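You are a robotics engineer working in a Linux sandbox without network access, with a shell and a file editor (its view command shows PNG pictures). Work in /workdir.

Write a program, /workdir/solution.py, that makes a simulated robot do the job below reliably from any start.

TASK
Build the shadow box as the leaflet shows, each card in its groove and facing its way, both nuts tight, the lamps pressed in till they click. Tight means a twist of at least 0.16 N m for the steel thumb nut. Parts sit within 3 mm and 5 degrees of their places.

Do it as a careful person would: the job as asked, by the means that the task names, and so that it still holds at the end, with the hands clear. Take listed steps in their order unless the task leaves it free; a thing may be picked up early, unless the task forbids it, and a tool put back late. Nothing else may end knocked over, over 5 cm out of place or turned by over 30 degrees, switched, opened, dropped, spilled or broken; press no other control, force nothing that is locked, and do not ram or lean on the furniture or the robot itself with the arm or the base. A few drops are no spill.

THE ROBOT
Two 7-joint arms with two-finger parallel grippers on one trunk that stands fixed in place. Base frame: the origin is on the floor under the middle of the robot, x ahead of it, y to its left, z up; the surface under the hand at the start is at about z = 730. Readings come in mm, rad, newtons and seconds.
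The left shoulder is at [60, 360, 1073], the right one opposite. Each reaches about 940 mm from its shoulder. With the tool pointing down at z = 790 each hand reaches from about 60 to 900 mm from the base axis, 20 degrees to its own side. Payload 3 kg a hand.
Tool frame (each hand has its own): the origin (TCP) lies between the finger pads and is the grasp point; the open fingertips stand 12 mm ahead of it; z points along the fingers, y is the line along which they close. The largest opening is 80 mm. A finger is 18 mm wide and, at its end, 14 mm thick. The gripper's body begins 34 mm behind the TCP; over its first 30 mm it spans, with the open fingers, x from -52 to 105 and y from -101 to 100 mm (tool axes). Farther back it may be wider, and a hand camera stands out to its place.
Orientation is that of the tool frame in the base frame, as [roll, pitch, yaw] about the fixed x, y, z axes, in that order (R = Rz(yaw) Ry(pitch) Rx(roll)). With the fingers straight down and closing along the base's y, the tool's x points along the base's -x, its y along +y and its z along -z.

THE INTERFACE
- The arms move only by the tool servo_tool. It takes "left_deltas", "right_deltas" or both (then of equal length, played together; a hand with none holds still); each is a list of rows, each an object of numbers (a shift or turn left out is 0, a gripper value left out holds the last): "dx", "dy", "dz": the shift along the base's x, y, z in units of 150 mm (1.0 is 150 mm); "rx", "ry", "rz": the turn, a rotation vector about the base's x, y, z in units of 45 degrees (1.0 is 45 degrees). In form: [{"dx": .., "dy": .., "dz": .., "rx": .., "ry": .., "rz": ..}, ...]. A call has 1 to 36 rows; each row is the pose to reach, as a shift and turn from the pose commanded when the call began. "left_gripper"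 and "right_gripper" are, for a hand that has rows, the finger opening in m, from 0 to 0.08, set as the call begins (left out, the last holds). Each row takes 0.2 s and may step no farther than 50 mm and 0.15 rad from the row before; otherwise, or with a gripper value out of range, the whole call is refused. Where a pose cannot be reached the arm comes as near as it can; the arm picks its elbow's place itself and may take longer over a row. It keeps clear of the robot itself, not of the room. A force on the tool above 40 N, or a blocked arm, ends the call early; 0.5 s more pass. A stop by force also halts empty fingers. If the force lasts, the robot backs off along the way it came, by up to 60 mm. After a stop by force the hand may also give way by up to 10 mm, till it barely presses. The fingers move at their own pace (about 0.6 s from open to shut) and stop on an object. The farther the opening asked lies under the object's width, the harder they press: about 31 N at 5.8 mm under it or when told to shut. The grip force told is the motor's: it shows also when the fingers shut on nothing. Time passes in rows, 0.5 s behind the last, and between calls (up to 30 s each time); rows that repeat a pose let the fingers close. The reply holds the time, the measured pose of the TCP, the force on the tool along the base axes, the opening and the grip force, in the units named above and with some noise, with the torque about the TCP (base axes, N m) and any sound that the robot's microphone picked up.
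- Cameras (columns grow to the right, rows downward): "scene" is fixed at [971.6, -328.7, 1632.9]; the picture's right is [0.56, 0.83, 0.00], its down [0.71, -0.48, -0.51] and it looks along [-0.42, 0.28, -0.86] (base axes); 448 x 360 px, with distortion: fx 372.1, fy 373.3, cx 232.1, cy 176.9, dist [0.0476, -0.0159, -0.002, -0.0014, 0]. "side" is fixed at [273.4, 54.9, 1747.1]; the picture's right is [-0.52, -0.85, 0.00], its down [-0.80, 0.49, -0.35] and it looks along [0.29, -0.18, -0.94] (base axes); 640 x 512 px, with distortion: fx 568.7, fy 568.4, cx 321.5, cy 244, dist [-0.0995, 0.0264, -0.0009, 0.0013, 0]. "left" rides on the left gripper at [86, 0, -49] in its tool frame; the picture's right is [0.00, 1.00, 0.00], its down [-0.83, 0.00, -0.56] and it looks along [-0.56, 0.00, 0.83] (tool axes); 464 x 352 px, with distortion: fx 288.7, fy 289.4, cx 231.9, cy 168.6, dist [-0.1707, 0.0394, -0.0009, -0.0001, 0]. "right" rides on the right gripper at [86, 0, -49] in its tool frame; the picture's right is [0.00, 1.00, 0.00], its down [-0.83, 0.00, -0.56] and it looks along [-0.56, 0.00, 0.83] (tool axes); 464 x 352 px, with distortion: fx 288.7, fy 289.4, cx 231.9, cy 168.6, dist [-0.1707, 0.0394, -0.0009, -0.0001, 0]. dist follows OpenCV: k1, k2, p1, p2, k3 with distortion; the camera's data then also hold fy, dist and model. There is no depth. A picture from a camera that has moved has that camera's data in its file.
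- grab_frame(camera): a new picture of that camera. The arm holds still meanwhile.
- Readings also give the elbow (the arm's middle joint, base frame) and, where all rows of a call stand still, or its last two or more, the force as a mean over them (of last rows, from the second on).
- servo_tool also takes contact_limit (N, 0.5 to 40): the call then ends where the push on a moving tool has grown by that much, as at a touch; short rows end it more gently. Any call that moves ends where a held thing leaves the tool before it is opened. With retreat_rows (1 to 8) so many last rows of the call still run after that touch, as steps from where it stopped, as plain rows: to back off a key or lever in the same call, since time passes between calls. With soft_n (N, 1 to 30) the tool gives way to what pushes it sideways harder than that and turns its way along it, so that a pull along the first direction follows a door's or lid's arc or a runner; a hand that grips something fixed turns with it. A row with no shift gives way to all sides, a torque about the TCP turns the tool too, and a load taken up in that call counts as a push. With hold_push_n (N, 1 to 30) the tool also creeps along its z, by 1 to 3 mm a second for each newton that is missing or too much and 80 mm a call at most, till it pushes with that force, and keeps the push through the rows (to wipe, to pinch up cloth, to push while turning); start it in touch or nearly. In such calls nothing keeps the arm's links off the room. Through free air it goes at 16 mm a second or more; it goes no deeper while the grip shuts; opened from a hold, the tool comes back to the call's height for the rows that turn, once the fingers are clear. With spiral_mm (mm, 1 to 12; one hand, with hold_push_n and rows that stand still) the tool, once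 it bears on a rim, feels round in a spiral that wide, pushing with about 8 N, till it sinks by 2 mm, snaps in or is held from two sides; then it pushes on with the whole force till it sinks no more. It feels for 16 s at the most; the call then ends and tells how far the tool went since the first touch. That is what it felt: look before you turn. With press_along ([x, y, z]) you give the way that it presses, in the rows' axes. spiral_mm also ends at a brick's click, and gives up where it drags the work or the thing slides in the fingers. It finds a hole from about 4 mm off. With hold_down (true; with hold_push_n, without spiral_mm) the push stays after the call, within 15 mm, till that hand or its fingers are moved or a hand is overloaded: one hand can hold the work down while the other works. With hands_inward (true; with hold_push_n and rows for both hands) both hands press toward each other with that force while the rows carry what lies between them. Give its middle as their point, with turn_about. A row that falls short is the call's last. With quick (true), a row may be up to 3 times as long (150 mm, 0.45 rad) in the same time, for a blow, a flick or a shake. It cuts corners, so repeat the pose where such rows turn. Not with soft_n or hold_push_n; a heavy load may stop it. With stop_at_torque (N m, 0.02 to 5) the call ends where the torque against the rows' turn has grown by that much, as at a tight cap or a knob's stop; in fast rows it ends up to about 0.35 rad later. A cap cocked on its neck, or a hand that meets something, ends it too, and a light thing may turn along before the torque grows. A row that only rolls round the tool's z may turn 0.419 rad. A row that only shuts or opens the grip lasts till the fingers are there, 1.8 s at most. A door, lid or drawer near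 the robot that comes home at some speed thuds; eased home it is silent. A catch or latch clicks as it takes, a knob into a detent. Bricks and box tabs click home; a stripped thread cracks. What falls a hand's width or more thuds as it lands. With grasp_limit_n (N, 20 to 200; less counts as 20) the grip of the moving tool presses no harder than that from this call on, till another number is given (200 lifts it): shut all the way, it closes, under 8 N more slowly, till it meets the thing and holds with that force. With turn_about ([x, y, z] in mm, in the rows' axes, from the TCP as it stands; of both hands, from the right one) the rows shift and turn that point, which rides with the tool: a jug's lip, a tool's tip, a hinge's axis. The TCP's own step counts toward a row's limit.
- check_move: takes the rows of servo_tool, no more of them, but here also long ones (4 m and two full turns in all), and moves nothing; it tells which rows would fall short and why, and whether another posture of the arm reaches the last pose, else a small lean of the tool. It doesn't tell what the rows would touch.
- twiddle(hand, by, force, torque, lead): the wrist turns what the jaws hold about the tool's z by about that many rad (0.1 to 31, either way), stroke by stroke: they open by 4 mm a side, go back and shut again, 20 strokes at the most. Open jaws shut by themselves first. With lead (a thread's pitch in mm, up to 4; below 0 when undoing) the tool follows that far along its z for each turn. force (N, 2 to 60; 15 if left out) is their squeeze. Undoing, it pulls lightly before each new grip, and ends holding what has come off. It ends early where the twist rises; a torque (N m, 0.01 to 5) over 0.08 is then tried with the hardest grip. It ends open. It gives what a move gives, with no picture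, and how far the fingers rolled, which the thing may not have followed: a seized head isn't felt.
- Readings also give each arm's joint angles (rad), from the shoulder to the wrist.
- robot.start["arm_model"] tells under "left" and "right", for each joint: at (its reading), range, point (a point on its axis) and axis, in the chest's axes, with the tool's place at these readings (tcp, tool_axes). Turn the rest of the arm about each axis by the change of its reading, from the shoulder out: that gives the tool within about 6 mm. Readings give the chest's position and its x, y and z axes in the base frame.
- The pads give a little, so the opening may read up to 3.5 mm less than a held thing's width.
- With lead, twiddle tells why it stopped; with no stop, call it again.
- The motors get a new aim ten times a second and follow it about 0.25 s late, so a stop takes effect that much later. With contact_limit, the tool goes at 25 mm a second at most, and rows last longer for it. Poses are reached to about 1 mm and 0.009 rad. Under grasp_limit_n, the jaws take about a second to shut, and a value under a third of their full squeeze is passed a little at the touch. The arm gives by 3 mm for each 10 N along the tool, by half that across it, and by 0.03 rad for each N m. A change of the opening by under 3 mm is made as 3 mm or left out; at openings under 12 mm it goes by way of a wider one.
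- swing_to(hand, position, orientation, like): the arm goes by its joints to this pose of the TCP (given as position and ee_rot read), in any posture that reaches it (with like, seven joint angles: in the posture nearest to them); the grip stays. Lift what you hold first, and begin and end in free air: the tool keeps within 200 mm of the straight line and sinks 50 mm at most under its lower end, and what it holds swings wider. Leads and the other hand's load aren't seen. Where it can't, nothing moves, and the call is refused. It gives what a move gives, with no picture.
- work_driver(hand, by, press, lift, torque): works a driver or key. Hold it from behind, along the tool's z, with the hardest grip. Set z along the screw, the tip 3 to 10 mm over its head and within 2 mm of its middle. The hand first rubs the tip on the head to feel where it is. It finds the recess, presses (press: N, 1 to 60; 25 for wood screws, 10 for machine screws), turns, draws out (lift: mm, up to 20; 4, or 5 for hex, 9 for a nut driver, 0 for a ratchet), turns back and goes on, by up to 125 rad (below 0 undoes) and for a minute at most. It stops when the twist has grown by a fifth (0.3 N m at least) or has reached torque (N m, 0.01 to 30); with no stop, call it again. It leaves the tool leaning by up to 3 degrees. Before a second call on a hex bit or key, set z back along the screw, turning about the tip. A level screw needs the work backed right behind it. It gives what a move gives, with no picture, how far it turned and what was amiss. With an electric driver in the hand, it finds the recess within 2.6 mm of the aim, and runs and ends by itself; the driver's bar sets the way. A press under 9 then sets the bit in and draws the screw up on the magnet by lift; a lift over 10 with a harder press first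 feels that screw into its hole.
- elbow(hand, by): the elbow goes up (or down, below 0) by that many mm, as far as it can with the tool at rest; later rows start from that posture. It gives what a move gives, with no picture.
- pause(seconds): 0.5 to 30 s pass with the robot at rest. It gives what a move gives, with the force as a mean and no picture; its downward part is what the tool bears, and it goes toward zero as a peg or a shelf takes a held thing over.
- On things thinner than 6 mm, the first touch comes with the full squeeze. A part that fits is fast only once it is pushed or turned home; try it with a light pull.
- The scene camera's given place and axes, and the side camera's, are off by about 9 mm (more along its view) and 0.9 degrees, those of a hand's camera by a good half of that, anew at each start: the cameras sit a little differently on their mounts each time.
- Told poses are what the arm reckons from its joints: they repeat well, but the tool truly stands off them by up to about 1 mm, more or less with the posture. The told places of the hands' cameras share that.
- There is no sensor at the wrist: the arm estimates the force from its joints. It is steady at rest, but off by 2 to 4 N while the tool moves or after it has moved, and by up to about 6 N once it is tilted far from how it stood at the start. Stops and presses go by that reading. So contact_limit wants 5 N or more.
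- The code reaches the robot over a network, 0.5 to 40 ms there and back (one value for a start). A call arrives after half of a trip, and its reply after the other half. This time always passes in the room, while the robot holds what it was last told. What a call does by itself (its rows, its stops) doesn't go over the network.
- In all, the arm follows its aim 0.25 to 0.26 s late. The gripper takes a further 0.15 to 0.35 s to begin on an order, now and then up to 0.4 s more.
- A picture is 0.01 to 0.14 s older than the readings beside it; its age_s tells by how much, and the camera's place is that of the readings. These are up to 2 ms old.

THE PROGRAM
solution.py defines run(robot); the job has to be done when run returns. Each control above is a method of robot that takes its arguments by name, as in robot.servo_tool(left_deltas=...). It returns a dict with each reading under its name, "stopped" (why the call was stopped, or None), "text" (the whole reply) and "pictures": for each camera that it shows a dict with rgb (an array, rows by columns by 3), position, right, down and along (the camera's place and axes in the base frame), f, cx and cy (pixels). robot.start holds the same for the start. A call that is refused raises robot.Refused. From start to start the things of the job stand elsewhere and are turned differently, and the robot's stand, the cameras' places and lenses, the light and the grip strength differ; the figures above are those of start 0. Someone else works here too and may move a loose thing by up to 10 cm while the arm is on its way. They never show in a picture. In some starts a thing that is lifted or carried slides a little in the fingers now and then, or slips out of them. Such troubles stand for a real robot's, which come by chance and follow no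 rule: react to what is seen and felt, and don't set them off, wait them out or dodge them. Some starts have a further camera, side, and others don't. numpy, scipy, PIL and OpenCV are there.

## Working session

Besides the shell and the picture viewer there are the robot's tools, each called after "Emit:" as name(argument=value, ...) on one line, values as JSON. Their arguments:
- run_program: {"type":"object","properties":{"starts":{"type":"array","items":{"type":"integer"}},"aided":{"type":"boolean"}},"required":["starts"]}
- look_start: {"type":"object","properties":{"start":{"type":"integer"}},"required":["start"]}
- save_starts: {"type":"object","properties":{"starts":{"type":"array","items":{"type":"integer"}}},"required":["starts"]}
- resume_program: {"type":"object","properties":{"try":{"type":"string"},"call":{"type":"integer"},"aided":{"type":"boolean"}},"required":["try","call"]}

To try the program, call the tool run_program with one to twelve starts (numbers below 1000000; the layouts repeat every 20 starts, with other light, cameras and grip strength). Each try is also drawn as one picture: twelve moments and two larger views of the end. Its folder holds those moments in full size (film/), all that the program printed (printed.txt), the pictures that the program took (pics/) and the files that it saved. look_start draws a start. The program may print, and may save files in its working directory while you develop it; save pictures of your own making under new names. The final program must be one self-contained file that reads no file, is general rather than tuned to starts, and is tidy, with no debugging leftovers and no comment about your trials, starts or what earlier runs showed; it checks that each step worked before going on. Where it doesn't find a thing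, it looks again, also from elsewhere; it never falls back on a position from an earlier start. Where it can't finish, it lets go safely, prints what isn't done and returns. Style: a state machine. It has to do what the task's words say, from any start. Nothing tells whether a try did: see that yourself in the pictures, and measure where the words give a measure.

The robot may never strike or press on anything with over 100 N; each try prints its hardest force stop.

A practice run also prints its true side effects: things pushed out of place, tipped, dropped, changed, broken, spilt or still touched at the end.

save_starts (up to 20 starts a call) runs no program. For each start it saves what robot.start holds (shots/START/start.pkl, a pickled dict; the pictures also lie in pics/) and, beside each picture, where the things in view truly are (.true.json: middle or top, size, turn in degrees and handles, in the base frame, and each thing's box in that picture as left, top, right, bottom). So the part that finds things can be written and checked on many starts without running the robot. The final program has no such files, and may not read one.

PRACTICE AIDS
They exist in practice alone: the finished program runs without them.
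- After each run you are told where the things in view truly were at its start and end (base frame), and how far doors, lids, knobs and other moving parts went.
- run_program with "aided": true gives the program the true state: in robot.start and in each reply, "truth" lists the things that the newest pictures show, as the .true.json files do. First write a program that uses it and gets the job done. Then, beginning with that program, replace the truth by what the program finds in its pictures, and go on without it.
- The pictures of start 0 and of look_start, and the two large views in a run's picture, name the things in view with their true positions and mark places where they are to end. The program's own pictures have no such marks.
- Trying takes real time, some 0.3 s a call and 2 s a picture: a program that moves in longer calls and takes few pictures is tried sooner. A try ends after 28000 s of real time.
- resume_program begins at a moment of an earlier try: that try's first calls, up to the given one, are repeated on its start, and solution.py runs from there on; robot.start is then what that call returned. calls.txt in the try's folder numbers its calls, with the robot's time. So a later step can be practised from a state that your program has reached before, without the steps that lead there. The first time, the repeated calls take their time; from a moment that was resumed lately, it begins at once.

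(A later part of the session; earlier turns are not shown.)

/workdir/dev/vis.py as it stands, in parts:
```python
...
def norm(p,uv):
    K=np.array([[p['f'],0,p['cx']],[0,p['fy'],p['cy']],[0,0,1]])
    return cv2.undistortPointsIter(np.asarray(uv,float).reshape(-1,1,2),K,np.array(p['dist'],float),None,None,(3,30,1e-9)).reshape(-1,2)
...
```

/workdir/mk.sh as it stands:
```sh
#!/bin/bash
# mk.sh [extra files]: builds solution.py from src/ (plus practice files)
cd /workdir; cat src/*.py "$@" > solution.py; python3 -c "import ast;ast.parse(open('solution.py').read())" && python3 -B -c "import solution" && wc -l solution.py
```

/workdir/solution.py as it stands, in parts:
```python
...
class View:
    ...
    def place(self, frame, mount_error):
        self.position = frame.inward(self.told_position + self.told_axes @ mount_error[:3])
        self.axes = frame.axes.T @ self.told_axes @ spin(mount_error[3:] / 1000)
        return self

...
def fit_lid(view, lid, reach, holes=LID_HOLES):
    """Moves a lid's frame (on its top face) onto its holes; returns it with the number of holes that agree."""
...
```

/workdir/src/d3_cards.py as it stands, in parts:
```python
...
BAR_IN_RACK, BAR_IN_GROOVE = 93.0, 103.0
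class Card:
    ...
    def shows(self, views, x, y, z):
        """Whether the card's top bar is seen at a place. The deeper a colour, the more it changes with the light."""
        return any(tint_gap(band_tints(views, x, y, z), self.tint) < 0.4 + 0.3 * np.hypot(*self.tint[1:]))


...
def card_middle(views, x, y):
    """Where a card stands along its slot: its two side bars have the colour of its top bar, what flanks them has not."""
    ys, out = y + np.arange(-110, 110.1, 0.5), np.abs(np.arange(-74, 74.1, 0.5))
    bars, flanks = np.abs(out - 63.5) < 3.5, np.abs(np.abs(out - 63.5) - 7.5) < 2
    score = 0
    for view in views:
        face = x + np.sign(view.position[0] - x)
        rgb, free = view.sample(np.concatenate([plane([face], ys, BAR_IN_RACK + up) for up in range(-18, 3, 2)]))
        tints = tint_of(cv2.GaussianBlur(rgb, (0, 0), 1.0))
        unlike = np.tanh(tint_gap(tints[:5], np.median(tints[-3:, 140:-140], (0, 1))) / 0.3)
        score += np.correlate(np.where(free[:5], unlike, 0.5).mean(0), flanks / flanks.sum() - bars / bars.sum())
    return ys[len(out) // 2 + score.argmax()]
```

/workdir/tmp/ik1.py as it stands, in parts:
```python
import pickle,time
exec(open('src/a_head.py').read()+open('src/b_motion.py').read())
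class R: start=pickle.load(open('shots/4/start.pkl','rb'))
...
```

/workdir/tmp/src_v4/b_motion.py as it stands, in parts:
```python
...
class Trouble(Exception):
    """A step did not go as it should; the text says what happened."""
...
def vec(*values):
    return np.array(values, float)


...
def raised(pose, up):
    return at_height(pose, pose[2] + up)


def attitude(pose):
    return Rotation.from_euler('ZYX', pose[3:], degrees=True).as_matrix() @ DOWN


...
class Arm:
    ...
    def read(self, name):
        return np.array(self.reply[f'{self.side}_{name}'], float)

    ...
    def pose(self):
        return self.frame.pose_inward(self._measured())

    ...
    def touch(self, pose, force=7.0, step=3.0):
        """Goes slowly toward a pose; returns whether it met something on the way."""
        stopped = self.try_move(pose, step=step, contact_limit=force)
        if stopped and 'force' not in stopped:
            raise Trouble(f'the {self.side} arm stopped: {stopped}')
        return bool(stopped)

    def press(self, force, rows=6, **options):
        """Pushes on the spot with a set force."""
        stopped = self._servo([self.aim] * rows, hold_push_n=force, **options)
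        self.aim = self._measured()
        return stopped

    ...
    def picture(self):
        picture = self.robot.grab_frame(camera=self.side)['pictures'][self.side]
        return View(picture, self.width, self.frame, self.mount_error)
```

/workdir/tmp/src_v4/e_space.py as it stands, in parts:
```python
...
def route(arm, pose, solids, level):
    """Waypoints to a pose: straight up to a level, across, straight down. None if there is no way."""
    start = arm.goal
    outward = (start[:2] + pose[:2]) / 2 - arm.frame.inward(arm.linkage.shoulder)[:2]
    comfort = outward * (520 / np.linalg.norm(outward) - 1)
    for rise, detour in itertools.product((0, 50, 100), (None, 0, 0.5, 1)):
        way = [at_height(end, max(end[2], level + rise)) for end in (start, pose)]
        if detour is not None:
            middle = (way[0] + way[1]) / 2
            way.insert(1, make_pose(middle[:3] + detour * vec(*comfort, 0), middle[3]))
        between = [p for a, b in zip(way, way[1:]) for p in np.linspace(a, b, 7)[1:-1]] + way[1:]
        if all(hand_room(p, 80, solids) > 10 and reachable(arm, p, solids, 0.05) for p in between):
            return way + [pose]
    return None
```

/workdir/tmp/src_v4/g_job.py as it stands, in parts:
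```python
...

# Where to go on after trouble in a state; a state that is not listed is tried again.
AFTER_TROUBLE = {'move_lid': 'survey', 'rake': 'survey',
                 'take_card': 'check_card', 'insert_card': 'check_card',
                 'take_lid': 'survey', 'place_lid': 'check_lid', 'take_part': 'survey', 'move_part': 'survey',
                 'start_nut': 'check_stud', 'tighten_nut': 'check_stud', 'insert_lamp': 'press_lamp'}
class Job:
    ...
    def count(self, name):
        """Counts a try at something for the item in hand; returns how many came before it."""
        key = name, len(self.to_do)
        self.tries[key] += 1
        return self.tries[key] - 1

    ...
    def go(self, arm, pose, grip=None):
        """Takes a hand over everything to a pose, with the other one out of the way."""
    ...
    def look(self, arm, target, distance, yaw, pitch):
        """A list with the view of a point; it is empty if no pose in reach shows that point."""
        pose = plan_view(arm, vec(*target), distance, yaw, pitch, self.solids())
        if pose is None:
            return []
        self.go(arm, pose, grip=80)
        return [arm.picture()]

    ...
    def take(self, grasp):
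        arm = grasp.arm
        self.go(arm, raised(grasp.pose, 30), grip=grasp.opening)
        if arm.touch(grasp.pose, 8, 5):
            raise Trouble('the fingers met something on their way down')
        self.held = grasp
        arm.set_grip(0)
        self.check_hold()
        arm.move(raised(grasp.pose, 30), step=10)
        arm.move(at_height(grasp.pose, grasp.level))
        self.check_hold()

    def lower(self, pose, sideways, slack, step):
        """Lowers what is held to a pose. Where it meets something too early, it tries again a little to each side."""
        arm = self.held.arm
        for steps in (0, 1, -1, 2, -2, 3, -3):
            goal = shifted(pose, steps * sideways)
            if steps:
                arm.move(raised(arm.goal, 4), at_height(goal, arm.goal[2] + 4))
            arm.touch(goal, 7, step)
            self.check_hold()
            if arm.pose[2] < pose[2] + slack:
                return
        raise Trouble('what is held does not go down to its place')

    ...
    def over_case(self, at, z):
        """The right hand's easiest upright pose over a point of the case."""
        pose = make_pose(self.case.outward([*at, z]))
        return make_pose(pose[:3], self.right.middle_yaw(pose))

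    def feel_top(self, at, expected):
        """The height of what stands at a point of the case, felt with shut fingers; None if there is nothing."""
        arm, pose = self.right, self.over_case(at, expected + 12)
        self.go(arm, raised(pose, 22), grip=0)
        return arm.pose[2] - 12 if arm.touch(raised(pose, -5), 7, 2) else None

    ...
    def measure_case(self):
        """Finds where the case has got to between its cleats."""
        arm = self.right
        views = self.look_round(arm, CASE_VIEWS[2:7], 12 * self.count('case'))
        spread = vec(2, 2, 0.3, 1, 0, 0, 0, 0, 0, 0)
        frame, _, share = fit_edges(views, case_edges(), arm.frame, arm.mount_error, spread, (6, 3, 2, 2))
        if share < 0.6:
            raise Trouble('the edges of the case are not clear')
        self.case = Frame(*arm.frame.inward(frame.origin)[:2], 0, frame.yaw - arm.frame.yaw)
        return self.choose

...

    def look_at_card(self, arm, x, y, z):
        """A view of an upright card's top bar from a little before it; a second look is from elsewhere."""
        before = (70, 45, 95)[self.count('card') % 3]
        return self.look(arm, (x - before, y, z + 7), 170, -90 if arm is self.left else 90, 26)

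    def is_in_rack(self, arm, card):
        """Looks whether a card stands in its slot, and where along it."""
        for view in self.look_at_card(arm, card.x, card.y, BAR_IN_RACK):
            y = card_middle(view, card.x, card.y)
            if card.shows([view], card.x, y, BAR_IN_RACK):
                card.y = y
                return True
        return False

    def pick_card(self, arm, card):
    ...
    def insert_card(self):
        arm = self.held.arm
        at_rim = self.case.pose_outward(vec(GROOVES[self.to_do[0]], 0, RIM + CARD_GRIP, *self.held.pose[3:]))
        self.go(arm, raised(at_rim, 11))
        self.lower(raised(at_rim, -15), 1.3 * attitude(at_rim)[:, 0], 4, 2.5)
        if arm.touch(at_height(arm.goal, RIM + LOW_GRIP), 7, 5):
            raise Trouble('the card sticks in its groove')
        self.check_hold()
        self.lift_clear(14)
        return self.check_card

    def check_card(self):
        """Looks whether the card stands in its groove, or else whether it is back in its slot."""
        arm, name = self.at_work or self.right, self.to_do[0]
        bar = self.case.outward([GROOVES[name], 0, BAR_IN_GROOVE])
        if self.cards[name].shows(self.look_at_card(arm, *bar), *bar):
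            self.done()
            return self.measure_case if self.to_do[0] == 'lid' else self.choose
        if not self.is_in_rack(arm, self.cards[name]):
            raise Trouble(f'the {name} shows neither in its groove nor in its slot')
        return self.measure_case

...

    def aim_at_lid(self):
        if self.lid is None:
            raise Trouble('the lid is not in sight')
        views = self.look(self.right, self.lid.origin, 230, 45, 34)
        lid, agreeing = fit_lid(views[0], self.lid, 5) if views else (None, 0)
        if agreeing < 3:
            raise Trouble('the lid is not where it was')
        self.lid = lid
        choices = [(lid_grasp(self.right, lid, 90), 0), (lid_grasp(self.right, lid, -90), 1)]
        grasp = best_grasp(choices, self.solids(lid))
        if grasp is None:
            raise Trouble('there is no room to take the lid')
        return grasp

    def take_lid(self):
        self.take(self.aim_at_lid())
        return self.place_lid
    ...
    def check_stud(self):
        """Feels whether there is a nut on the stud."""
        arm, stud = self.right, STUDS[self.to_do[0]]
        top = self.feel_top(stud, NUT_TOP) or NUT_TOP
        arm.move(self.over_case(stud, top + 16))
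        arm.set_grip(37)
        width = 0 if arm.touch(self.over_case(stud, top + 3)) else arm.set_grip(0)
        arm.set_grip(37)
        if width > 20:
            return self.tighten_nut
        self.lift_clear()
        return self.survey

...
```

```bash
cd /workdir; python3 - <<'E'
def sub(p,*pairs):
    s=open(p).read()
    for a,b in pairs:
        assert s.count(a)==1,(p,a,s.count(a))
        s=s.replace(a,b)
    open(p,'w').write(s)
sub('src/b_motion.py',('''    def press(self, force''','''    def blocked(self, pose, force=7.0, step=3.0):
        """Like touch; but the force reading is unsteady, so a stop counts only when it comes again at that place."""
        stops = []
        while self.touch(pose, force, step):
            stops.append(self.pose[:3])
            if len(stops) > 2 or (len(stops) == 2 and np.linalg.norm(stops[1] - stops[0]) < 2):
                return True
        return False

    def press(self, force'''))
sub('src/e_space.py',('''    start = arm.goal
''','''    start = arm.goal
    if np.abs(pose - start).max() < 2:
        return [pose]
'''))
sub('src/d3_cards.py',('''"""Where a card stands along its slot: its two side bars have the colour of its top bar, what flanks them has not."""''',
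 '''"""Where a card stands along its slot: its side bars have the tint of its top bar, and what flanks them has not."""'''))
sub('src/g_job.py',
("""'take_lid': 'survey', 'place_lid': 'check_lid', 'take_part'""","""'take_lid': 'check_lid', 'place_lid': 'check_lid', 'take_part'"""),
('''        if arm.touch(grasp.pose, 8, 5):''','''        if arm.blocked(grasp.pose, 8, 5):'''),
('''        for steps in (0, 1, -1, 2, -2, 3, -3):''','''        for steps in sorted(range(-5, 6), key=abs):'''),
('''            arm.touch(goal, 7, step)
''','''            arm.blocked(goal, 7, step)
'''),
('''arm.touch(raised(pose, -5), 7, 2) else None''','''arm.blocked(raised(pose, -7), 7, 2) else None'''),
('''frame.yaw - arm.frame.yaw)
        return self.choose''','''frame.yaw - arm.frame.yaw)
        return self.survey if self.to_do[0] == 'lid' else self.choose'''),
('''    def look_at_card(self, arm, x, y, z):
        """A view of an upright card's top bar from a little before it; a second look is from elsewhere."""
        before = (70, 45, 95)[self.count('card') % 3]
        return self.look(arm, (x - before, y, z + 7), 170, -90 if arm is self.left else 90, 26)
''','''    def look_at_card(self, arm, bar, before):
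        """A view of an upright card from a little before its top bar, with both its ends clear of the fingers."""
        side = -1 if arm is self.left else 1
        return self.look(arm, bar + vec(-before, 15 * side, 7), 200, 90 * side, 26)
'''),
('''        for view in self.look_at_card(arm, card.x, card.y, BAR_IN_RACK):
            y = card_middle(view, card.x, card.y)
            if card.shows([view], card.x, y, BAR_IN_RACK):
                card.y = y
                return True
        return False
''','''        bar = vec(card.x, card.y, BAR_IN_RACK)
        views = [view for before in CARD_VIEWS for view in self.look_at_card(arm, bar, before)]
        if not card.shows(views, *bar):
            return False
        card.y = card_middle(views, card.x, card.y)
        return True
'''),
('''1.3 * attitude(at_rim)[:, 0], 4, 2.5)
        if arm.touch(at_height''','''1.5 * attitude(at_rim)[:, 0], 4, 2.5)
        if arm.blocked(at_height'''),
('''        if self.cards[name].shows(self.look_at_card(arm, *bar), *bar):''','''        if self.cards[name].shows(self.look_at_card(arm, bar, CARD_VIEWS[self.count('card') % 3]), *bar):'''),
('''    def aim_at_lid(self):
''','''    def aim_at_lid(self):
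        """Brings the open hand just over the lid's handle and returns the grasp."""
'''),
('''            raise Trouble('there is no room to take the lid')
''','''            raise Trouble('there is no room to take the lid')
        self.go(self.right, raised(grasp.pose, 30), grip=grasp.opening)
        if not fit_lid(self.right.picture(), lid, 3)[1]:
            raise Trouble('the lid is not under the hand')
'''),
('''0 if arm.touch(self.over_case(stud, top + 3))''','''0 if arm.blocked(self.over_case(stud, top + 3))'''),
('''
# Where to go on after trouble''','''
# How far before a card the camera stands to look at it.
CARD_VIEWS = 80, 55, 105

# Where to go on after trouble'''))
E
./mk.sh; python3 dev/lint.py; awk 'length>120{print FILENAME": "FNR": "length}' solution.py; grep -n "def card_middle" -A14 solution.py
```

```text
1587 solution.py
attrs not defined set()
761:def card_middle(views, x, y):
762-    """Where a card stands along its slot: its side bars have the tint of its top bar, and what flanks them has not."""
763-    ys, out = y + np.arange(-110, 110.1, 0.5), np.abs(np.arange(-74, 74.1, 0.5))
764-    bars, flanks = np.abs(out - 63.5) < 3.5, np.abs(np.abs(out - 63.5) - 7.5) < 2
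765-    score = 0
766-    for view in views:
767-        face = x + np.sign(view.position[0] - x)
768-        rgb, free = view.sample(np.concatenate([plane([face], ys, BAR_IN_RACK + up) for up in range(-18, 3, 2)]))
769-        tints = tint_of(cv2.GaussianBlur(rgb, (0, 0), 1.0))
770-        unlike = np.tanh(tint_gap(tints[:5], np.median(tints[-3:, 140:-140], (0, 1))) / 0.3)
771-        score += np.correlate(np.where(free[:5], unlike, 0.5).mean(0), flanks / flanks.sum() - bars / bars.sum())
772-    return ys[len(out) // 2 + score.argmax()]
773-
774-
775-# ---------------------------------------------------------------- room for the hand
```

```bash
cd /workdir; grep -H "left the tool" runs/0{14,15,16,17,18,20,22}*/printed.txt | sed 's/the commanded pose.*//; s/runs\///; s/\/printed.txt//; s/the held thing left the tool//' ; grep -h -B3 "left the tool" runs/01[4678]*/states.txt | grep -v TROUBLE | cut -c1-110 | head -70
```

```text
014_start19:take_lid: the right arm stopped: stopped in row 3 (right hand): ; 
014_start19:take_lid: the right arm stopped: stopped in row 3 (right hand): ; 
016_start113:take_card: the left arm stopped: stopped in row 3 (left hand): ; 
016_start113:take_card: the left arm stopped: stopped in row 3 (left hand): ; 
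016_start113:letting go: the right arm stopped: stopped in row 9 (right hand): ; 
018_start113:rake: the right arm stopped: stopped in row 3 (right hand): ; 
020_start201:take_card: the right arm stopped: stopped in row 4 (right hand): ; 
020_start201:take_card: the right arm stopped: stopped in row 3 (right hand): ; 
020_start208:take_card: the left arm stopped: stopped in row 3 (left hand): ; 
020_start210:take_part: the right arm stopped: stopped in row 3 (right hand): ; 
022_start215:take_card: the left arm stopped: stopped in row 3 (left hand): ; 
022_start215:letting go: the left arm stopped: stopped in row 6 (left hand): ; 
      182 servo l t331.6 [646.5, 210.1, 830.9] w20.0 F[-0.5, 0.1, -1.5]  
      183 servo l t333.4 [646.6, 210.1, 831.0] w2.0 F[-0.9, 0.9, -1.4]  
      184 servo l t334.6 [646.3, 210.0, 860.8] w2.0 F[0.8, 1.1, -1.2]  
      185 servo l t335.6 [645.7, 209.8, 974.7] w0.0 F[0.0, 0.0, -3.0]  stopped in row 3 (left hand): the held 
--
      270 servo l t495.4 [502.0, 210.5, 861.4] w20.3 F[2.0, 0.0, 0.6]  
      271 servo l t497.1 [502.1, 209.4, 831.2] w20.3 F[-0.3, -0.2, -1.4]  
      272 servo l t498.6 [502.1, 209.4, 831.2] w2.0 F[-0.1, 0.2, -1.8]  
      273 servo l t499.7 [501.9, 209.6, 861.0] w0.0 F[-0.6, -0.6, -1.0]  stopped in row 3 (left hand): the hel
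--
      564 servo r t995.2 [505.0, -5.6, 941.8] w2.0 F[0.4, 0.1, 0.1]  stopped in row 5 (right hand): the force 
   > down [-143.  215.   92.   90.    0.    0.]
      565 servo r t997.4 [396.3, 209.5, 975.1] w0.0 F[0.7, 0.9, -0.9] thud stopped in row 9 (right hand): the 
--
      85 servo r t137.7 [396.5, 209.9, 831.2] w19.7 F[0.6, 0.4, 2.1]  
      86 servo r t139.4 [396.3, 209.9, 831.3] w2.0 F[0.1, 0.5, 2.0]  
      87 servo r t140.6 [396.4, 209.3, 862.0] w2.0 F[1.3, 0.2, -2.2]  
      88 servo r t141.7 [396.4, 209.4, 974.4] w0.0 F[0.3, 0.5, -1.3]  stopped in row 3 (right hand): the held 
```

```bash
cd /workdir; ./mk.sh dev/spy.py dev/watch.py; cat dev/ev.py | head -30
```

```text
1703 solution.py
# ev.py RUNPREFIX: troubles of each run with the parts seen before and after
import sys,glob,re
for run in sorted(glob.glob(f'/workdir/runs/{sys.argv[1]}*')):
    L=open(run+'/states.txt').read().split('\n'); n=0
    for i,l in enumerate(L):
        if 'TROUBLE' in l and n<3 and not re.search('groove|free place',l):
            n+=1
            b=[x for x in L[:i] if '> parts' in x]; a=[x for x in L[i:] if '> parts' in x]; t=[x for x in L[max(0,i-9):i] if '> take' in x]
            P=lambda x: re.findall(r"'(\w+)', ([-\d.]+), ([-\d.]+)",x)
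            b5=[x for x in b if not 'parts 1 ' in x]
            known=P(b[-1])+P(b5[-1]) if b5 else []
            new=[p for p in (P(a[0]) if a else []) if all(abs(float(p[1])-float(q[1]))+abs(float(p[2])-float(q[2]))>8 for q in known)]
            print(run[-9:],l[12:70],'|',t and t[-1][11:42],'-> new',new)
```

Emit:
run_program(starts=[215,231,113,201,208,240,251,253,255,257], aided=true)

```text
start 215: the program ran to its end; ended at 1301 s after 562 calls; force stops 2, the hardest at 49 N; side effects: none; picture: runs/025_start215/film.png
truly, at the start (base frame, mm): clear pane middle [625.0, 310.0, 789.0], turned -90.0 degrees; white scene card middle [517.0, 310.0, 789.0], turned -90.0 degrees; red scene card middle [445.0, 310.0, 789.0], turned -90.0 degrees; green scene card middle [661.0, 310.0, 789.0], turned -90.0 degrees; teal scene card middle [553.0, 310.0, 789.0], turned -90.0 degrees; grey scene card middle [481.0, 310.0, 789.0], turned -90.0 degrees; gold scene card middle [589.0, 310.0, 789.0], turned -90.0 degrees; blue scene card middle [697.0, 310.0, 789.0], turned -90.0 degrees; shadow box lid middle [648.0, -120.0, 751.0], turned -90.0 degrees; steel thumb nut middle [423.0, -33.0, 745.0], turned -179.0 degrees; push-in lamp middle [543.0, -173.0, 750.0], turned 168.0 degrees; steel thumb nut middle [695.0, 64.0, 745.0], turned 31.0 degrees; push-in lamp middle [423.0, 98.0, 750.0], turned -112.0 degrees; shadow box case middle [588.0, 95.0, 803.0], turned -90.0 degrees
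truly, at the end (base frame, mm): clear pane middle [624.0, 310.0, 789.0], turned -90.0 degrees; white scene card middle [539.0, 96.0, 799.0], turned -91.0 degrees; red scene card middle [554.0, 96.0, 799.0], turned -91.0 degrees; green scene card middle [631.0, 298.0, 816.0], turned -128.0 degrees; teal scene card middle [582.0, 95.0, 799.0], turned -91.0 degrees; grey scene card middle [596.0, 96.0, 799.0], turned -91.0 degrees; gold scene card middle [609.0, 96.0, 799.0], turned -91.0 degrees; blue scene card middle [624.0, 94.0, 799.0], turned -91.0 degrees; shadow box lid middle [589.0, 96.0, 862.0], turned -91.0 degrees; steel thumb nut middle [586.0, 19.0, 862.0], turned 154.0 degrees; push-in lamp middle [644.0, 60.0, 856.0], turned -78.0 degrees; steel thumb nut middle [588.0, 172.0, 862.0], turned 90.0 degrees; push-in lamp middle [645.0, 130.0, 856.0], turned -60.0 degrees; folded green t-shirt middle [567.0, -418.0, 744.0], turned -91.0 degrees; gift tray middle [567.0, -395.0, 742.0], turned -90.0 degrees
insert_card: the left arm stopped: stopped in row 6 (left hand): the held thing left the tool; the commanded pose is now the measured one
check_card: the green card shows neither in its groove nor in its slot
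take_card: the left arm stopped: stopped in row 3 (left hand): the held thing left the tool; the commanded pose is now the measured one
take_card: the fingers met something on their way down
take_card: the fingers met something on their way down
take_card: the left arm stopped: stopped in row 9 (left hand): the force on the tool passed its limit at 49 N (the readings are from after the stop); the commanded pose is now the measured one
take_card: the fingers met something on their way down
take_card: the fingers met something on their way down
check_lid: the right arm stopped: stopped in row 1 (right hand): the force on the tool passed its limit at 40 N (the readings are from after the stop); the commanded pose is now the measured one
take_part: the fingers stand 0.0 mm apart on a thing of 22 mm
HEARD 527 1224.9 snap
HEARD 558 1294.7 snap
The shadow box is built.

start 231: the program ran to its end; ended at 985 s after 370 calls; force stops 0; side effects: none; picture: runs/025_start231/film.png
truly, at the start (base frame, mm): clear pane middle [525.0, 110.0, 789.0], turned -90.0 degrees; white scene card middle [417.0, 110.0, 789.0], turned -90.0 degrees; red scene card middle [345.0, 110.0, 789.0], turned -90.0 degrees; green scene card middle [561.0, 110.0, 789.0], turned -90.0 degrees; teal scene card middle [453.0, 110.0, 789.0], turned -90.0 degrees; grey scene card middle [381.0, 110.0, 789.0], turned -90.0 degrees; gold scene card middle [489.0, 110.0, 789.0], turned -90.0 degrees; blue scene card middle [597.0, 110.0, 789.0], turned -90.0 degrees; shadow box lid middle [548.0, -320.0, 751.0], turned -90.0 degrees; steel thumb nut middle [619.0, -158.0, 745.0], turned 79.0 degrees; push-in lamp middle [327.0, -300.0, 750.0], turned -87.0 degrees; steel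 thumb nut middle [371.0, -22.0, 745.0], turned -178.0 degrees; push-in lamp middle [424.0, -293.0, 750.0], turned 175.0 degrees; shadow box case middle [488.0, -105.0, 803.0], turned -90.0 degrees; shadow box leaflet middle [756.0, -105.0, 872.0], turned -90.0 degrees; shadow box project board middle [577.0, -105.0, 749.0], turned -90.0 degrees
truly, at the end (base frame, mm): clear pane middle [425.0, -105.0, 799.0], turned -90.0 degrees; white scene card middle [439.0, -105.0, 799.0], turned -90.0 degrees; red scene card middle [453.0, -104.0, 799.0], turned -90.0 degrees; green scene card middle [468.0, -105.0, 799.0], turned -90.0 degrees; teal scene card middle [481.0, -105.0, 799.0], turned -90.0 degrees; grey scene card middle [495.0, -105.0, 799.0], turned -90.0 degrees; gold scene card middle [509.0, -104.0, 799.0], turned -90.0 degrees; blue scene card middle [523.0, -105.0, 799.0], turned -90.0 degrees; shadow box lid middle [488.0, -104.0, 862.0], turned -90.0 degrees; steel thumb nut middle [488.0, -28.0, 862.0], turned 43.0 degrees; push-in lamp middle [542.0, -139.0, 856.0], turned -56.0 degrees; steel thumb nut middle [487.0, -181.0, 862.0], turned -124.0 degrees; push-in lamp middle [543.0, -69.0, 856.0], turned -73.0 degrees; gift tray middle [467.0, -595.0, 742.0], turned -90.0 degrees; folded green t-shirt middle [468.0, -618.0, 744.0], turned -91.0 degrees; green peg stamp middle [654.0, -515.0, 758.0], turned -90.0 degrees
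HEARD 336 914.0 snap
HEARD 367 980.9 snap
The shadow box is built.

start 113: the program ran to its end; ended at 972 s after 461 calls; force stops 0; side effects: none; picture: runs/025_start113/film.png
truly, at the start (base frame, mm): clear pane middle [575.0, 210.0, 789.0], turned -90.0 degrees; white scene card middle [467.0, 210.0, 789.0], turned -90.0 degrees; red scene card middle [395.0, 210.0, 789.0], turned -90.0 degrees; green scene card middle [611.0, 210.0, 789.0], turned -90.0 degrees; teal scene card middle [503.0, 210.0, 789.0], turned -90.0 degrees; grey scene card middle [431.0, 210.0, 789.0], turned -90.0 degrees; gold scene card middle [539.0, 210.0, 789.0], turned -90.0 degrees; blue scene card middle [647.0, 210.0, 789.0], turned -90.0 degrees; shadow box lid middle [598.0, -220.0, 751.0], turned -90.0 degrees; steel thumb nut middle [372.0, -208.0, 745.0], turned -16.0 degrees; push-in lamp middle [464.0, -231.0, 750.0], turned -105.0 degrees; steel thumb nut middle [671.0, 90.0, 745.0], turned 172.0 degrees; push-in lamp middle [643.0, -62.0, 750.0], turned 71.0 degrees; shadow box case middle [538.0, -5.0, 803.0], turned -90.0 degrees; shadow box project board middle [627.0, -5.0, 749.0], turned -90.0 degrees; orange peg stamp middle [704.0, -362.0, 758.0], turned -90.0 degrees
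truly, at the end (base frame, mm): clear pane middle [476.0, -5.0, 799.0], turned -90.0 degrees; white scene card middle [489.0, -5.0, 799.0], turned -91.0 degrees; red scene card middle [503.0, -5.0, 799.0], turned -91.0 degrees; green scene card middle [518.0, -5.0, 799.0], turned -91.0 degrees; teal scene card middle [532.0, -6.0, 799.0], turned -90.0 degrees; grey scene card middle [546.0, -5.0, 799.0], turned -90.0 degrees; gold scene card middle [560.0, -5.0, 799.0], turned -90.0 degrees; blue scene card middle [574.0, -6.0, 799.0], turned -90.0 degrees; shadow box lid middle [539.0, -5.0, 862.0], turned -90.0 degrees; steel thumb nut middle [537.0, -82.0, 862.0], turned -30.0 degrees; push-in lamp middle [462.0, -230.0, 750.0], turned 165.0 degrees; steel thumb nut middle [657.0, 123.0, 745.0], turned -125.0 degrees; push-in lamp middle [554.0, -129.0, 750.0], turned -163.0 degrees; folded green t-shirt middle [518.0, -518.0, 744.0], turned -91.0 degrees; gift tray middle [517.0, -495.0, 742.0], turned -90.0 degrees; red peg stamp middle [704.0, -521.0, 758.0], turned -90.0 degrees
take_lid: the right arm stopped: stopped in row 3 (right hand): the held thing left the tool; the commanded pose is now the measured one
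take_lid: the fingers met something on their way down
take_part: the right arm stopped: stopped in row 4 (right hand): the held thing left the tool; the commanded pose is now the measured one
take_part: no nut can be taken
take_part: no nut can be taken
take_part: no nut can be taken
take_part: no nut can be taken
take_part: no nut can be taken
take_part: no nut can be taken
take_part: no nut can be taken
take_part: no nut can be taken
take_part: no nut can be taken
take_part: no nut can be taken
Not done: left nut, left lamp, right lamp

start 201: the program ran to its end; ended at 1064 s after 406 calls; force stops 0; side effects: none; picture: runs/025_start201/film.png
truly, at the start (base frame, mm): clear pane middle [525.0, 160.0, 789.0], turned -90.0 degrees; white scene card middle [417.0, 160.0, 789.0], turned -90.0 degrees; red scene card middle [345.0, 160.0, 789.0], turned -90.0 degrees; green scene card middle [561.0, 160.0, 789.0], turned -90.0 degrees; teal scene card middle [453.0, 160.0, 789.0], turned -90.0 degrees; grey scene card middle [381.0, 160.0, 789.0], turned -90.0 degrees; gold scene card middle [489.0, 160.0, 789.0], turned -90.0 degrees; blue scene card middle [597.0, 160.0, 789.0], turned -90.0 degrees; shadow box lid middle [548.0, -270.0, 751.0], turned -90.0 degrees; steel thumb nut middle [324.0, -285.0, 745.0], turned -98.0 degrees; push-in lamp middle [369.0, -158.0, 750.0], turned -9.0 degrees; steel thumb nut middle [379.0, -59.0, 745.0], turned 3.0 degrees; push-in lamp middle [367.0, -303.0, 750.0], turned -24.0 degrees; orange peg stamp middle [654.0, -412.0, 758.0], turned -90.0 degrees; shadow box case middle [488.0, -55.0, 803.0], turned -90.0 degrees; green peg stamp middle [654.0, -465.0, 758.0], turned -90.0 degrees
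truly, at the end (base frame, mm): clear pane middle [425.0, -54.0, 799.0], turned -91.0 degrees; white scene card middle [439.0, -55.0, 799.0], turned -91.0 degrees; red scene card middle [454.0, -55.0, 799.0], turned -91.0 degrees; green scene card middle [468.0, -55.0, 799.0], turned -91.0 degrees; teal scene card middle [481.0, -55.0, 799.0], turned -91.0 degrees; grey scene card middle [495.0, -56.0, 799.0], turned -91.0 degrees; gold scene card middle [509.0, -55.0, 799.0], turned -91.0 degrees; blue scene card middle [524.0, -55.0, 799.0], turned -91.0 degrees; shadow box lid middle [489.0, -55.0, 862.0], turned -91.0 degrees; steel thumb nut middle [487.0, -131.0, 862.0], turned -16.0 degrees; push-in lamp middle [544.0, -21.0, 856.0], turned -37.0 degrees; steel thumb nut middle [488.0, 22.0, 862.0], turned -125.0 degrees; push-in lamp middle [544.0, -91.0, 856.0], turned -61.0 degrees; folded green t-shirt middle [467.0, -568.0, 744.0], turned -91.0 degrees; gift tray middle [467.0, -545.0, 742.0], turned -90.0 degrees; purple peg stamp middle [654.0, -518.0, 758.0], turned -90.0 degrees
take_card: the fingers stand 0.6 mm apart on a thing of 2 mm
HEARD 112 187.5 thud
HEARD 257 430.7 thud
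start_nut: the right arm stopped: stopped in row 6 (right hand): the held thing left the tool; the commanded pose is now the measured one
HEARD 372 991.7 snap
HEARD 403 1059.0 snap
The shadow box is built.

start 208: the program ran to its end; ended at 995 s after 365 calls; force stops 0; side effects: none; picture: runs/025_start208/film.png
truly, at the start (base frame, mm): clear pane middle [475.0, 310.0, 789.0], turned -90.0 degrees; white scene card middle [367.0, 310.0, 789.0], turned -90.0 degrees; red scene card middle [295.0, 310.0, 789.0], turned -90.0 degrees; green scene card middle [511.0, 310.0, 789.0], turned -90.0 degrees; teal scene card middle [403.0, 310.0, 789.0], turned -90.0 degrees; grey scene card middle [331.0, 310.0, 789.0], turned -90.0 degrees; gold scene card middle [439.0, 310.0, 789.0], turned -90.0 degrees; blue scene card middle [547.0, 310.0, 789.0], turned -90.0 degrees; shadow box lid middle [498.0, -120.0, 751.0], turned -90.0 degrees; steel thumb nut middle [331.0, -9.0, 745.0], turned 174.0 degrees; push-in lamp middle [394.0, -37.0, 750.0], turned -59.0 degrees; steel thumb nut middle [280.0, 99.0, 745.0], turned -169.0 degrees; push-in lamp middle [300.0, -166.0, 750.0], turned 102.0 degrees; shadow box case middle [438.0, 95.0, 803.0], turned -90.0 degrees; shadow box leaflet middle [706.0, 95.0, 872.0], turned -90.0 degrees; shadow box project board middle [527.0, 95.0, 749.0], turned -90.0 degrees
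truly, at the end (base frame, mm): clear pane middle [375.0, 94.0, 799.0], turned -90.0 degrees; white scene card middle [389.0, 95.0, 799.0], turned -90.0 degrees; red scene card middle [403.0, 95.0, 799.0], turned -90.0 degrees; green scene card middle [417.0, 94.0, 799.0], turned -90.0 degrees; teal scene card middle [431.0, 94.0, 799.0], turned -90.0 degrees; grey scene card middle [445.0, 95.0, 799.0], turned -90.0 degrees; gold scene card middle [459.0, 95.0, 799.0], turned -90.0 degrees; blue scene card middle [473.0, 94.0, 799.0], turned -90.0 degrees; shadow box lid middle [438.0, 95.0, 862.0], turned -90.0 degrees; steel thumb nut middle [438.0, 171.0, 862.0], turned -27.0 degrees; push-in lamp middle [493.0, 60.0, 856.0], turned -56.0 degrees; steel thumb nut middle [438.0, 18.0, 862.0], turned -130.0 degrees; push-in lamp middle [493.0, 130.0, 856.0], turned -74.0 degrees; folded green t-shirt middle [417.0, -418.0, 744.0], turned -91.0 degrees; yellow peg stamp middle [604.0, -527.0, 758.0], turned -90.0 degrees; blue peg stamp middle [604.0, -474.0, 758.0], turned -90.0 degrees
take_lid: the lid is not under the hand
HEARD 331 918.1 snap
HEARD 361 988.0 snap
The shadow box is built.

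start 240: the program ran to its end; ended at 984 s after 359 calls; force stops 0; side effects: none; picture: runs/025_start240/film.png
truly, at the start (base frame, mm): clear pane middle [675.0, 160.0, 789.0], turned -90.0 degrees; white scene card middle [567.0, 160.0, 789.0], turned -90.0 degrees; red scene card middle [495.0, 160.0, 789.0], turned -90.0 degrees; green scene card middle [711.0, 160.0, 789.0], turned -90.0 degrees; teal scene card middle [603.0, 160.0, 789.0], turned -90.0 degrees; grey scene card middle [531.0, 160.0, 789.0], turned -90.0 degrees; gold scene card middle [639.0, 160.0, 789.0], turned -90.0 degrees; blue scene card middle [747.0, 160.0, 789.0], turned -90.0 degrees; shadow box lid middle [668.0, -305.0, 751.0], turned 5.0 degrees; steel thumb nut middle [508.0, -328.0, 745.0], turned -26.0 degrees; push-in lamp middle [747.0, -115.0, 750.0], turned 135.0 degrees; steel thumb nut middle [499.0, -65.0, 745.0], turned -123.0 degrees; push-in lamp middle [472.0, -270.0, 750.0], turned -122.0 degrees; shadow box case middle [638.0, -55.0, 803.0], turned -90.0 degrees; gift tray middle [617.0, -545.0, 742.0], turned -90.0 degrees
truly, at the end (base frame, mm): clear pane middle [575.0, -53.0, 799.0], turned -91.0 degrees; white scene card middle [589.0, -54.0, 799.0], turned -91.0 degrees; red scene card middle [603.0, -54.0, 799.0], turned -91.0 degrees; green scene card middle [617.0, -55.0, 799.0], turned -91.0 degrees; teal scene card middle [631.0, -56.0, 799.0], turned -91.0 degrees; grey scene card middle [645.0, -55.0, 799.0], turned -91.0 degrees; gold scene card middle [660.0, -55.0, 799.0], turned -91.0 degrees; blue scene card middle [673.0, -55.0, 799.0], turned -91.0 degrees; shadow box lid middle [639.0, -56.0, 862.0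], turned -91.0 degrees; steel thumb nut middle [638.0, 22.0, 862.0], turned 33.0 degrees; push-in lamp middle [693.0, -91.0, 856.0], turned 68.0 degrees; steel thumb nut middle [637.0, -131.0, 862.0], turned -88.0 degrees; push-in lamp middle [694.0, -21.0, 856.0], turned -79.0 degrees; folded green t-shirt middle [618.0, -568.0, 744.0], turned -91.0 degrees; gift tray middle [617.0, -545.0, 742.0], turned -90.0 degrees
take_part: the fingers met something on their way down
HEARD 336 934.9 snap
HEARD 356 978.7 snap
The shadow box is built.

start 251: the program ran to its end; ended at 1010 s after 387 calls; force stops 0; side effects: none; picture: runs/025_start251/film.png
truly, at the start (base frame, mm): clear pane middle [525.0, 110.0, 789.0], turned -90.0 degrees; white scene card middle [417.0, 110.0, 789.0], turned -90.0 degrees; red scene card middle [345.0, 110.0, 789.0], turned -90.0 degrees; green scene card middle [561.0, 110.0, 789.0], turned -90.0 degrees; teal scene card middle [453.0, 110.0, 789.0], turned -90.0 degrees; grey scene card middle [381.0, 110.0, 789.0], turned -90.0 degrees; gold scene card middle [489.0, 110.0, 789.0], turned -90.0 degrees; blue scene card middle [597.0, 110.0, 789.0], turned -90.0 degrees; shadow box lid middle [548.0, -320.0, 751.0], turned -90.0 degrees; steel thumb nut middle [619.0, -158.0, 745.0], turned 79.0 degrees; push-in lamp middle [327.0, -300.0, 750.0], turned -87.0 degrees; steel thumb nut middle [371.0, -22.0, 745.0], turned -178.0 degrees; push-in lamp middle [424.0, -293.0, 750.0], turned 175.0 degrees; shadow box case middle [488.0, -105.0, 803.0], turned -90.0 degrees; shadow box leaflet middle [756.0, -105.0, 872.0], turned -90.0 degrees; shadow box project board middle [577.0, -105.0, 749.0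], turned -90.0 degrees
truly, at the end (base frame, mm): clear pane middle [425.0, -105.0, 799.0], turned -90.0 degrees; white scene card middle [439.0, -106.0, 799.0], turned -90.0 degrees; red scene card middle [453.0, -105.0, 799.0], turned -90.0 degrees; green scene card middle [467.0, -105.0, 799.0], turned -90.0 degrees; teal scene card middle [481.0, -106.0, 799.0], turned -90.0 degrees; grey scene card middle [495.0, -106.0, 799.0], turned -90.0 degrees; gold scene card middle [509.0, -106.0, 799.0], turned -90.0 degrees; blue scene card middle [523.0, -105.0, 799.0], turned -90.0 degrees; shadow box lid middle [487.0, -105.0, 862.0], turned -90.0 degrees; steel thumb nut middle [487.0, -182.0, 862.0], turned 17.0 degrees; push-in lamp middle [542.0, -70.0, 856.0], turned -59.0 degrees; steel thumb nut middle [487.0, -29.0, 862.0], turned -97.0 degrees; push-in lamp middle [542.0, -140.0, 856.0], turned -78.0 degrees; gift tray middle [467.0, -595.0, 742.0], turned -90.0 degrees; folded green t-shirt middle [467.0, -618.0, 744.0], turned -91.0 degrees; green peg stamp middle [654.0, -515.0, 758.0], turned -90.0 degrees
take_part: the fingers stand 0.0 mm apart on a thing of 25 mm
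HEARD 352 933.4 snap
HEARD 384 1005.0 snap
The shadow box is built.

start 253: the program ran to its end; ended at 941 s after 349 calls; force stops 0; side effects: none; picture: runs/025_start253/film.png
truly, at the start (base frame, mm): clear pane middle [575.0, 210.0, 789.0], turned -90.0 degrees; white scene card middle [467.0, 210.0, 789.0], turned -90.0 degrees; red scene card middle [395.0, 210.0, 789.0], turned -90.0 degrees; green scene card middle [611.0, 210.0, 789.0], turned -90.0 degrees; teal scene card middle [503.0, 210.0, 789.0], turned -90.0 degrees; grey scene card middle [431.0, 210.0, 789.0], turned -90.0 degrees; gold scene card middle [539.0, 210.0, 789.0], turned -90.0 degrees; blue scene card middle [647.0, 210.0, 789.0], turned -90.0 degrees; shadow box lid middle [598.0, -220.0, 751.0], turned -90.0 degrees; steel thumb nut middle [372.0, -208.0, 745.0], turned -16.0 degrees; push-in lamp middle [463.0, -231.0, 750.0], turned -105.0 degrees; steel thumb nut middle [671.0, 90.0, 745.0], turned 172.0 degrees; push-in lamp middle [643.0, -63.0, 750.0], turned 70.0 degrees; shadow box case middle [538.0, -5.0, 803.0], turned -90.0 degrees; shadow box leaflet middle [806.0, -5.0, 872.0], turned -90.0 degrees; shadow box project board middle [627.0, -5.0, 749.0], turned -90.0 degrees
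truly, at the end (base frame, mm): clear pane middle [475.0, -4.0, 799.0], turned -91.0 degrees; white scene card middle [489.0, -4.0, 799.0], turned -91.0 degrees; red scene card middle [504.0, -5.0, 799.0], turned -91.0 degrees; green scene card middle [517.0, -5.0, 799.0], turned -91.0 degrees; teal scene card middle [531.0, -5.0, 799.0], turned -91.0 degrees; grey scene card middle [545.0, -5.0, 799.0], turned -91.0 degrees; gold scene card middle [559.0, -6.0, 799.0], turned -91.0 degrees; blue scene card middle [573.0, -5.0, 799.0], turned -91.0 degrees; shadow box lid middle [538.0, -5.0, 862.0], turned -91.0 degrees; steel thumb nut middle [536.0, -81.0, 862.0], turned -29.0 degrees; push-in lamp middle [594.0, 29.0, 856.0], turned -60.0 degrees; steel thumb nut middle [538.0, 72.0, 862.0], turned -108.0 degrees; push-in lamp middle [592.0, -41.0, 856.0], turned -9.0 degrees; folded green t-shirt middle [517.0, -518.0, 744.0], turned -91.0 degrees; gift tray middle [517.0, -495.0, 742.0], turned -90.0 degrees; red peg stamp middle [704.0, -521.0, 758.0], turned -90.0 degrees
HEARD 327 894.6 snap
HEARD 346 935.8 snap
The shadow box is built.

start 255: the program ran to its end; ended at 1040 s after 380 calls; force stops 0; side effects: none; picture: runs/025_start255/film.png
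truly, at the start (base frame, mm): clear pane middle [625.0, 310.0, 789.0], turned -90.0 degrees; white scene card middle [517.0, 310.0, 789.0], turned -90.0 degrees; red scene card middle [445.0, 310.0, 789.0], turned -90.0 degrees; green scene card middle [661.0, 310.0, 789.0], turned -90.0 degrees; teal scene card middle [553.0, 310.0, 789.0], turned -90.0 degrees; grey scene card middle [481.0, 310.0, 789.0], turned -90.0 degrees; gold scene card middle [589.0, 310.0, 789.0], turned -90.0 degrees; blue scene card middle [697.0, 310.0, 789.0], turned -90.0 degrees; shadow box lid middle [648.0, -120.0, 751.0], turned -90.0 degrees; steel thumb nut middle [423.0, -33.0, 745.0], turned -179.0 degrees; push-in lamp middle [543.0, -172.0, 750.0], turned 168.0 degrees; steel thumb nut middle [695.0, 64.0, 745.0], turned 31.0 degrees; push-in lamp middle [423.0, 99.0, 750.0], turned -112.0 degrees; shadow box case middle [588.0, 95.0, 803.0], turned -90.0 degrees; shadow box leaflet middle [856.0, 95.0, 872.0], turned -90.0 degrees; shadow box project board middle [677.0, 95.0, 749.0], turned -90.0 degrees
truly, at the end (base frame, mm): clear pane middle [525.0, 96.0, 799.0], turned -90.0 degrees; white scene card middle [539.0, 96.0, 799.0], turned -90.0 degrees; red scene card middle [553.0, 96.0, 799.0], turned -90.0 degrees; green scene card middle [567.0, 95.0, 799.0], turned -90.0 degrees; teal scene card middle [581.0, 96.0, 799.0], turned -90.0 degrees; grey scene card middle [595.0, 96.0, 799.0], turned -90.0 degrees; gold scene card middle [609.0, 95.0, 799.0], turned -90.0 degrees; blue scene card middle [624.0, 96.0, 799.0], turned -90.0 degrees; shadow box lid middle [588.0, 95.0, 862.0], turned -90.0 degrees; steel thumb nut middle [587.0, 19.0, 862.0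], turned 151.0 degrees; push-in lamp middle [643.0, 130.0, 856.0], turned -80.0 degrees; steel thumb nut middle [588.0, 172.0, 862.0], turned 104.0 degrees; push-in lamp middle [643.0, 60.0, 856.0], turned -53.0 degrees; folded green t-shirt middle [568.0, -418.0, 744.0], turned -91.0 degrees; gift tray middle [567.0, -395.0, 742.0], turned -90.0 degrees
HEARD 343 956.1 snap
HEARD 377 1034.1 snap
The shadow box is built.

start 257: the program ran to its end; ended at 1011 s after 377 calls; force stops 0; side effects: none; picture: runs/025_start257/film.png
truly, at the start (base frame, mm): clear pane middle [525.0, 210.0, 789.0], turned -90.0 degrees; white scene card middle [417.0, 210.0, 789.0], turned -90.0 degrees; red scene card middle [345.0, 210.0, 789.0], turned -90.0 degrees; green scene card middle [561.0, 210.0, 789.0], turned -90.0 degrees; teal scene card middle [453.0, 210.0, 789.0], turned -90.0 degrees; grey scene card middle [381.0, 210.0, 789.0], turned -90.0 degrees; gold scene card middle [489.0, 210.0, 789.0], turned -90.0 degrees; blue scene card middle [597.0, 210.0, 789.0], turned -90.0 degrees; shadow box lid middle [487.0, -242.0, 751.0], turned -171.0 degrees; steel thumb nut middle [371.0, -86.0, 745.0], turned -143.0 degrees; push-in lamp middle [321.0, -223.0, 750.0], turned 161.0 degrees; steel thumb nut middle [628.0, -47.0, 745.0], turned -179.0 degrees; push-in lamp middle [316.0, -70.0, 750.0], turned 130.0 degrees; shadow box case middle [488.0, -5.0, 803.0], turned -90.0 degrees; shadow box leaflet middle [756.0, -5.0, 872.0], turned -90.0 degrees; shadow box project board middle [577.0, -5.0, 749.0], turned -90.0 degrees
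truly, at the end (base frame, mm): clear pane middle [425.0, -5.0, 799.0], turned -91.0 degrees; white scene card middle [439.0, -5.0, 799.0], turned -91.0 degrees; red scene card middle [453.0, -5.0, 799.0], turned -91.0 degrees; green scene card middle [467.0, -5.0, 799.0], turned -91.0 degrees; teal scene card middle [481.0, -6.0, 799.0], turned -91.0 degrees; grey scene card middle [495.0, -6.0, 799.0], turned -91.0 degrees; gold scene card middle [509.0, -6.0, 799.0], turned -91.0 degrees; blue scene card middle [523.0, -6.0, 799.0], turned -91.0 degrees; shadow box lid middle [489.0, -6.0, 862.0], turned -91.0 degrees; steel thumb nut middle [488.0, 71.0, 862.0], turned 3.0 degrees; push-in lamp middle [543.0, -41.0, 856.0], turned -50.0 degrees; steel thumb nut middle [486.0, -81.0, 862.0], turned 125.0 degrees; push-in lamp middle [545.0, 29.0, 856.0], turned -79.0 degrees; folded green t-shirt middle [467.0, -518.0, 744.0], turned -91.0 degrees; gift tray middle [467.0, -495.0, 742.0], turned -90.0 degrees; red peg stamp middle [654.0, -521.0, 758.0], turned -90.0 degrees
HEARD 340 927.3 snap
HEARD 374 1005.3 snap
The shadow box is built.
```

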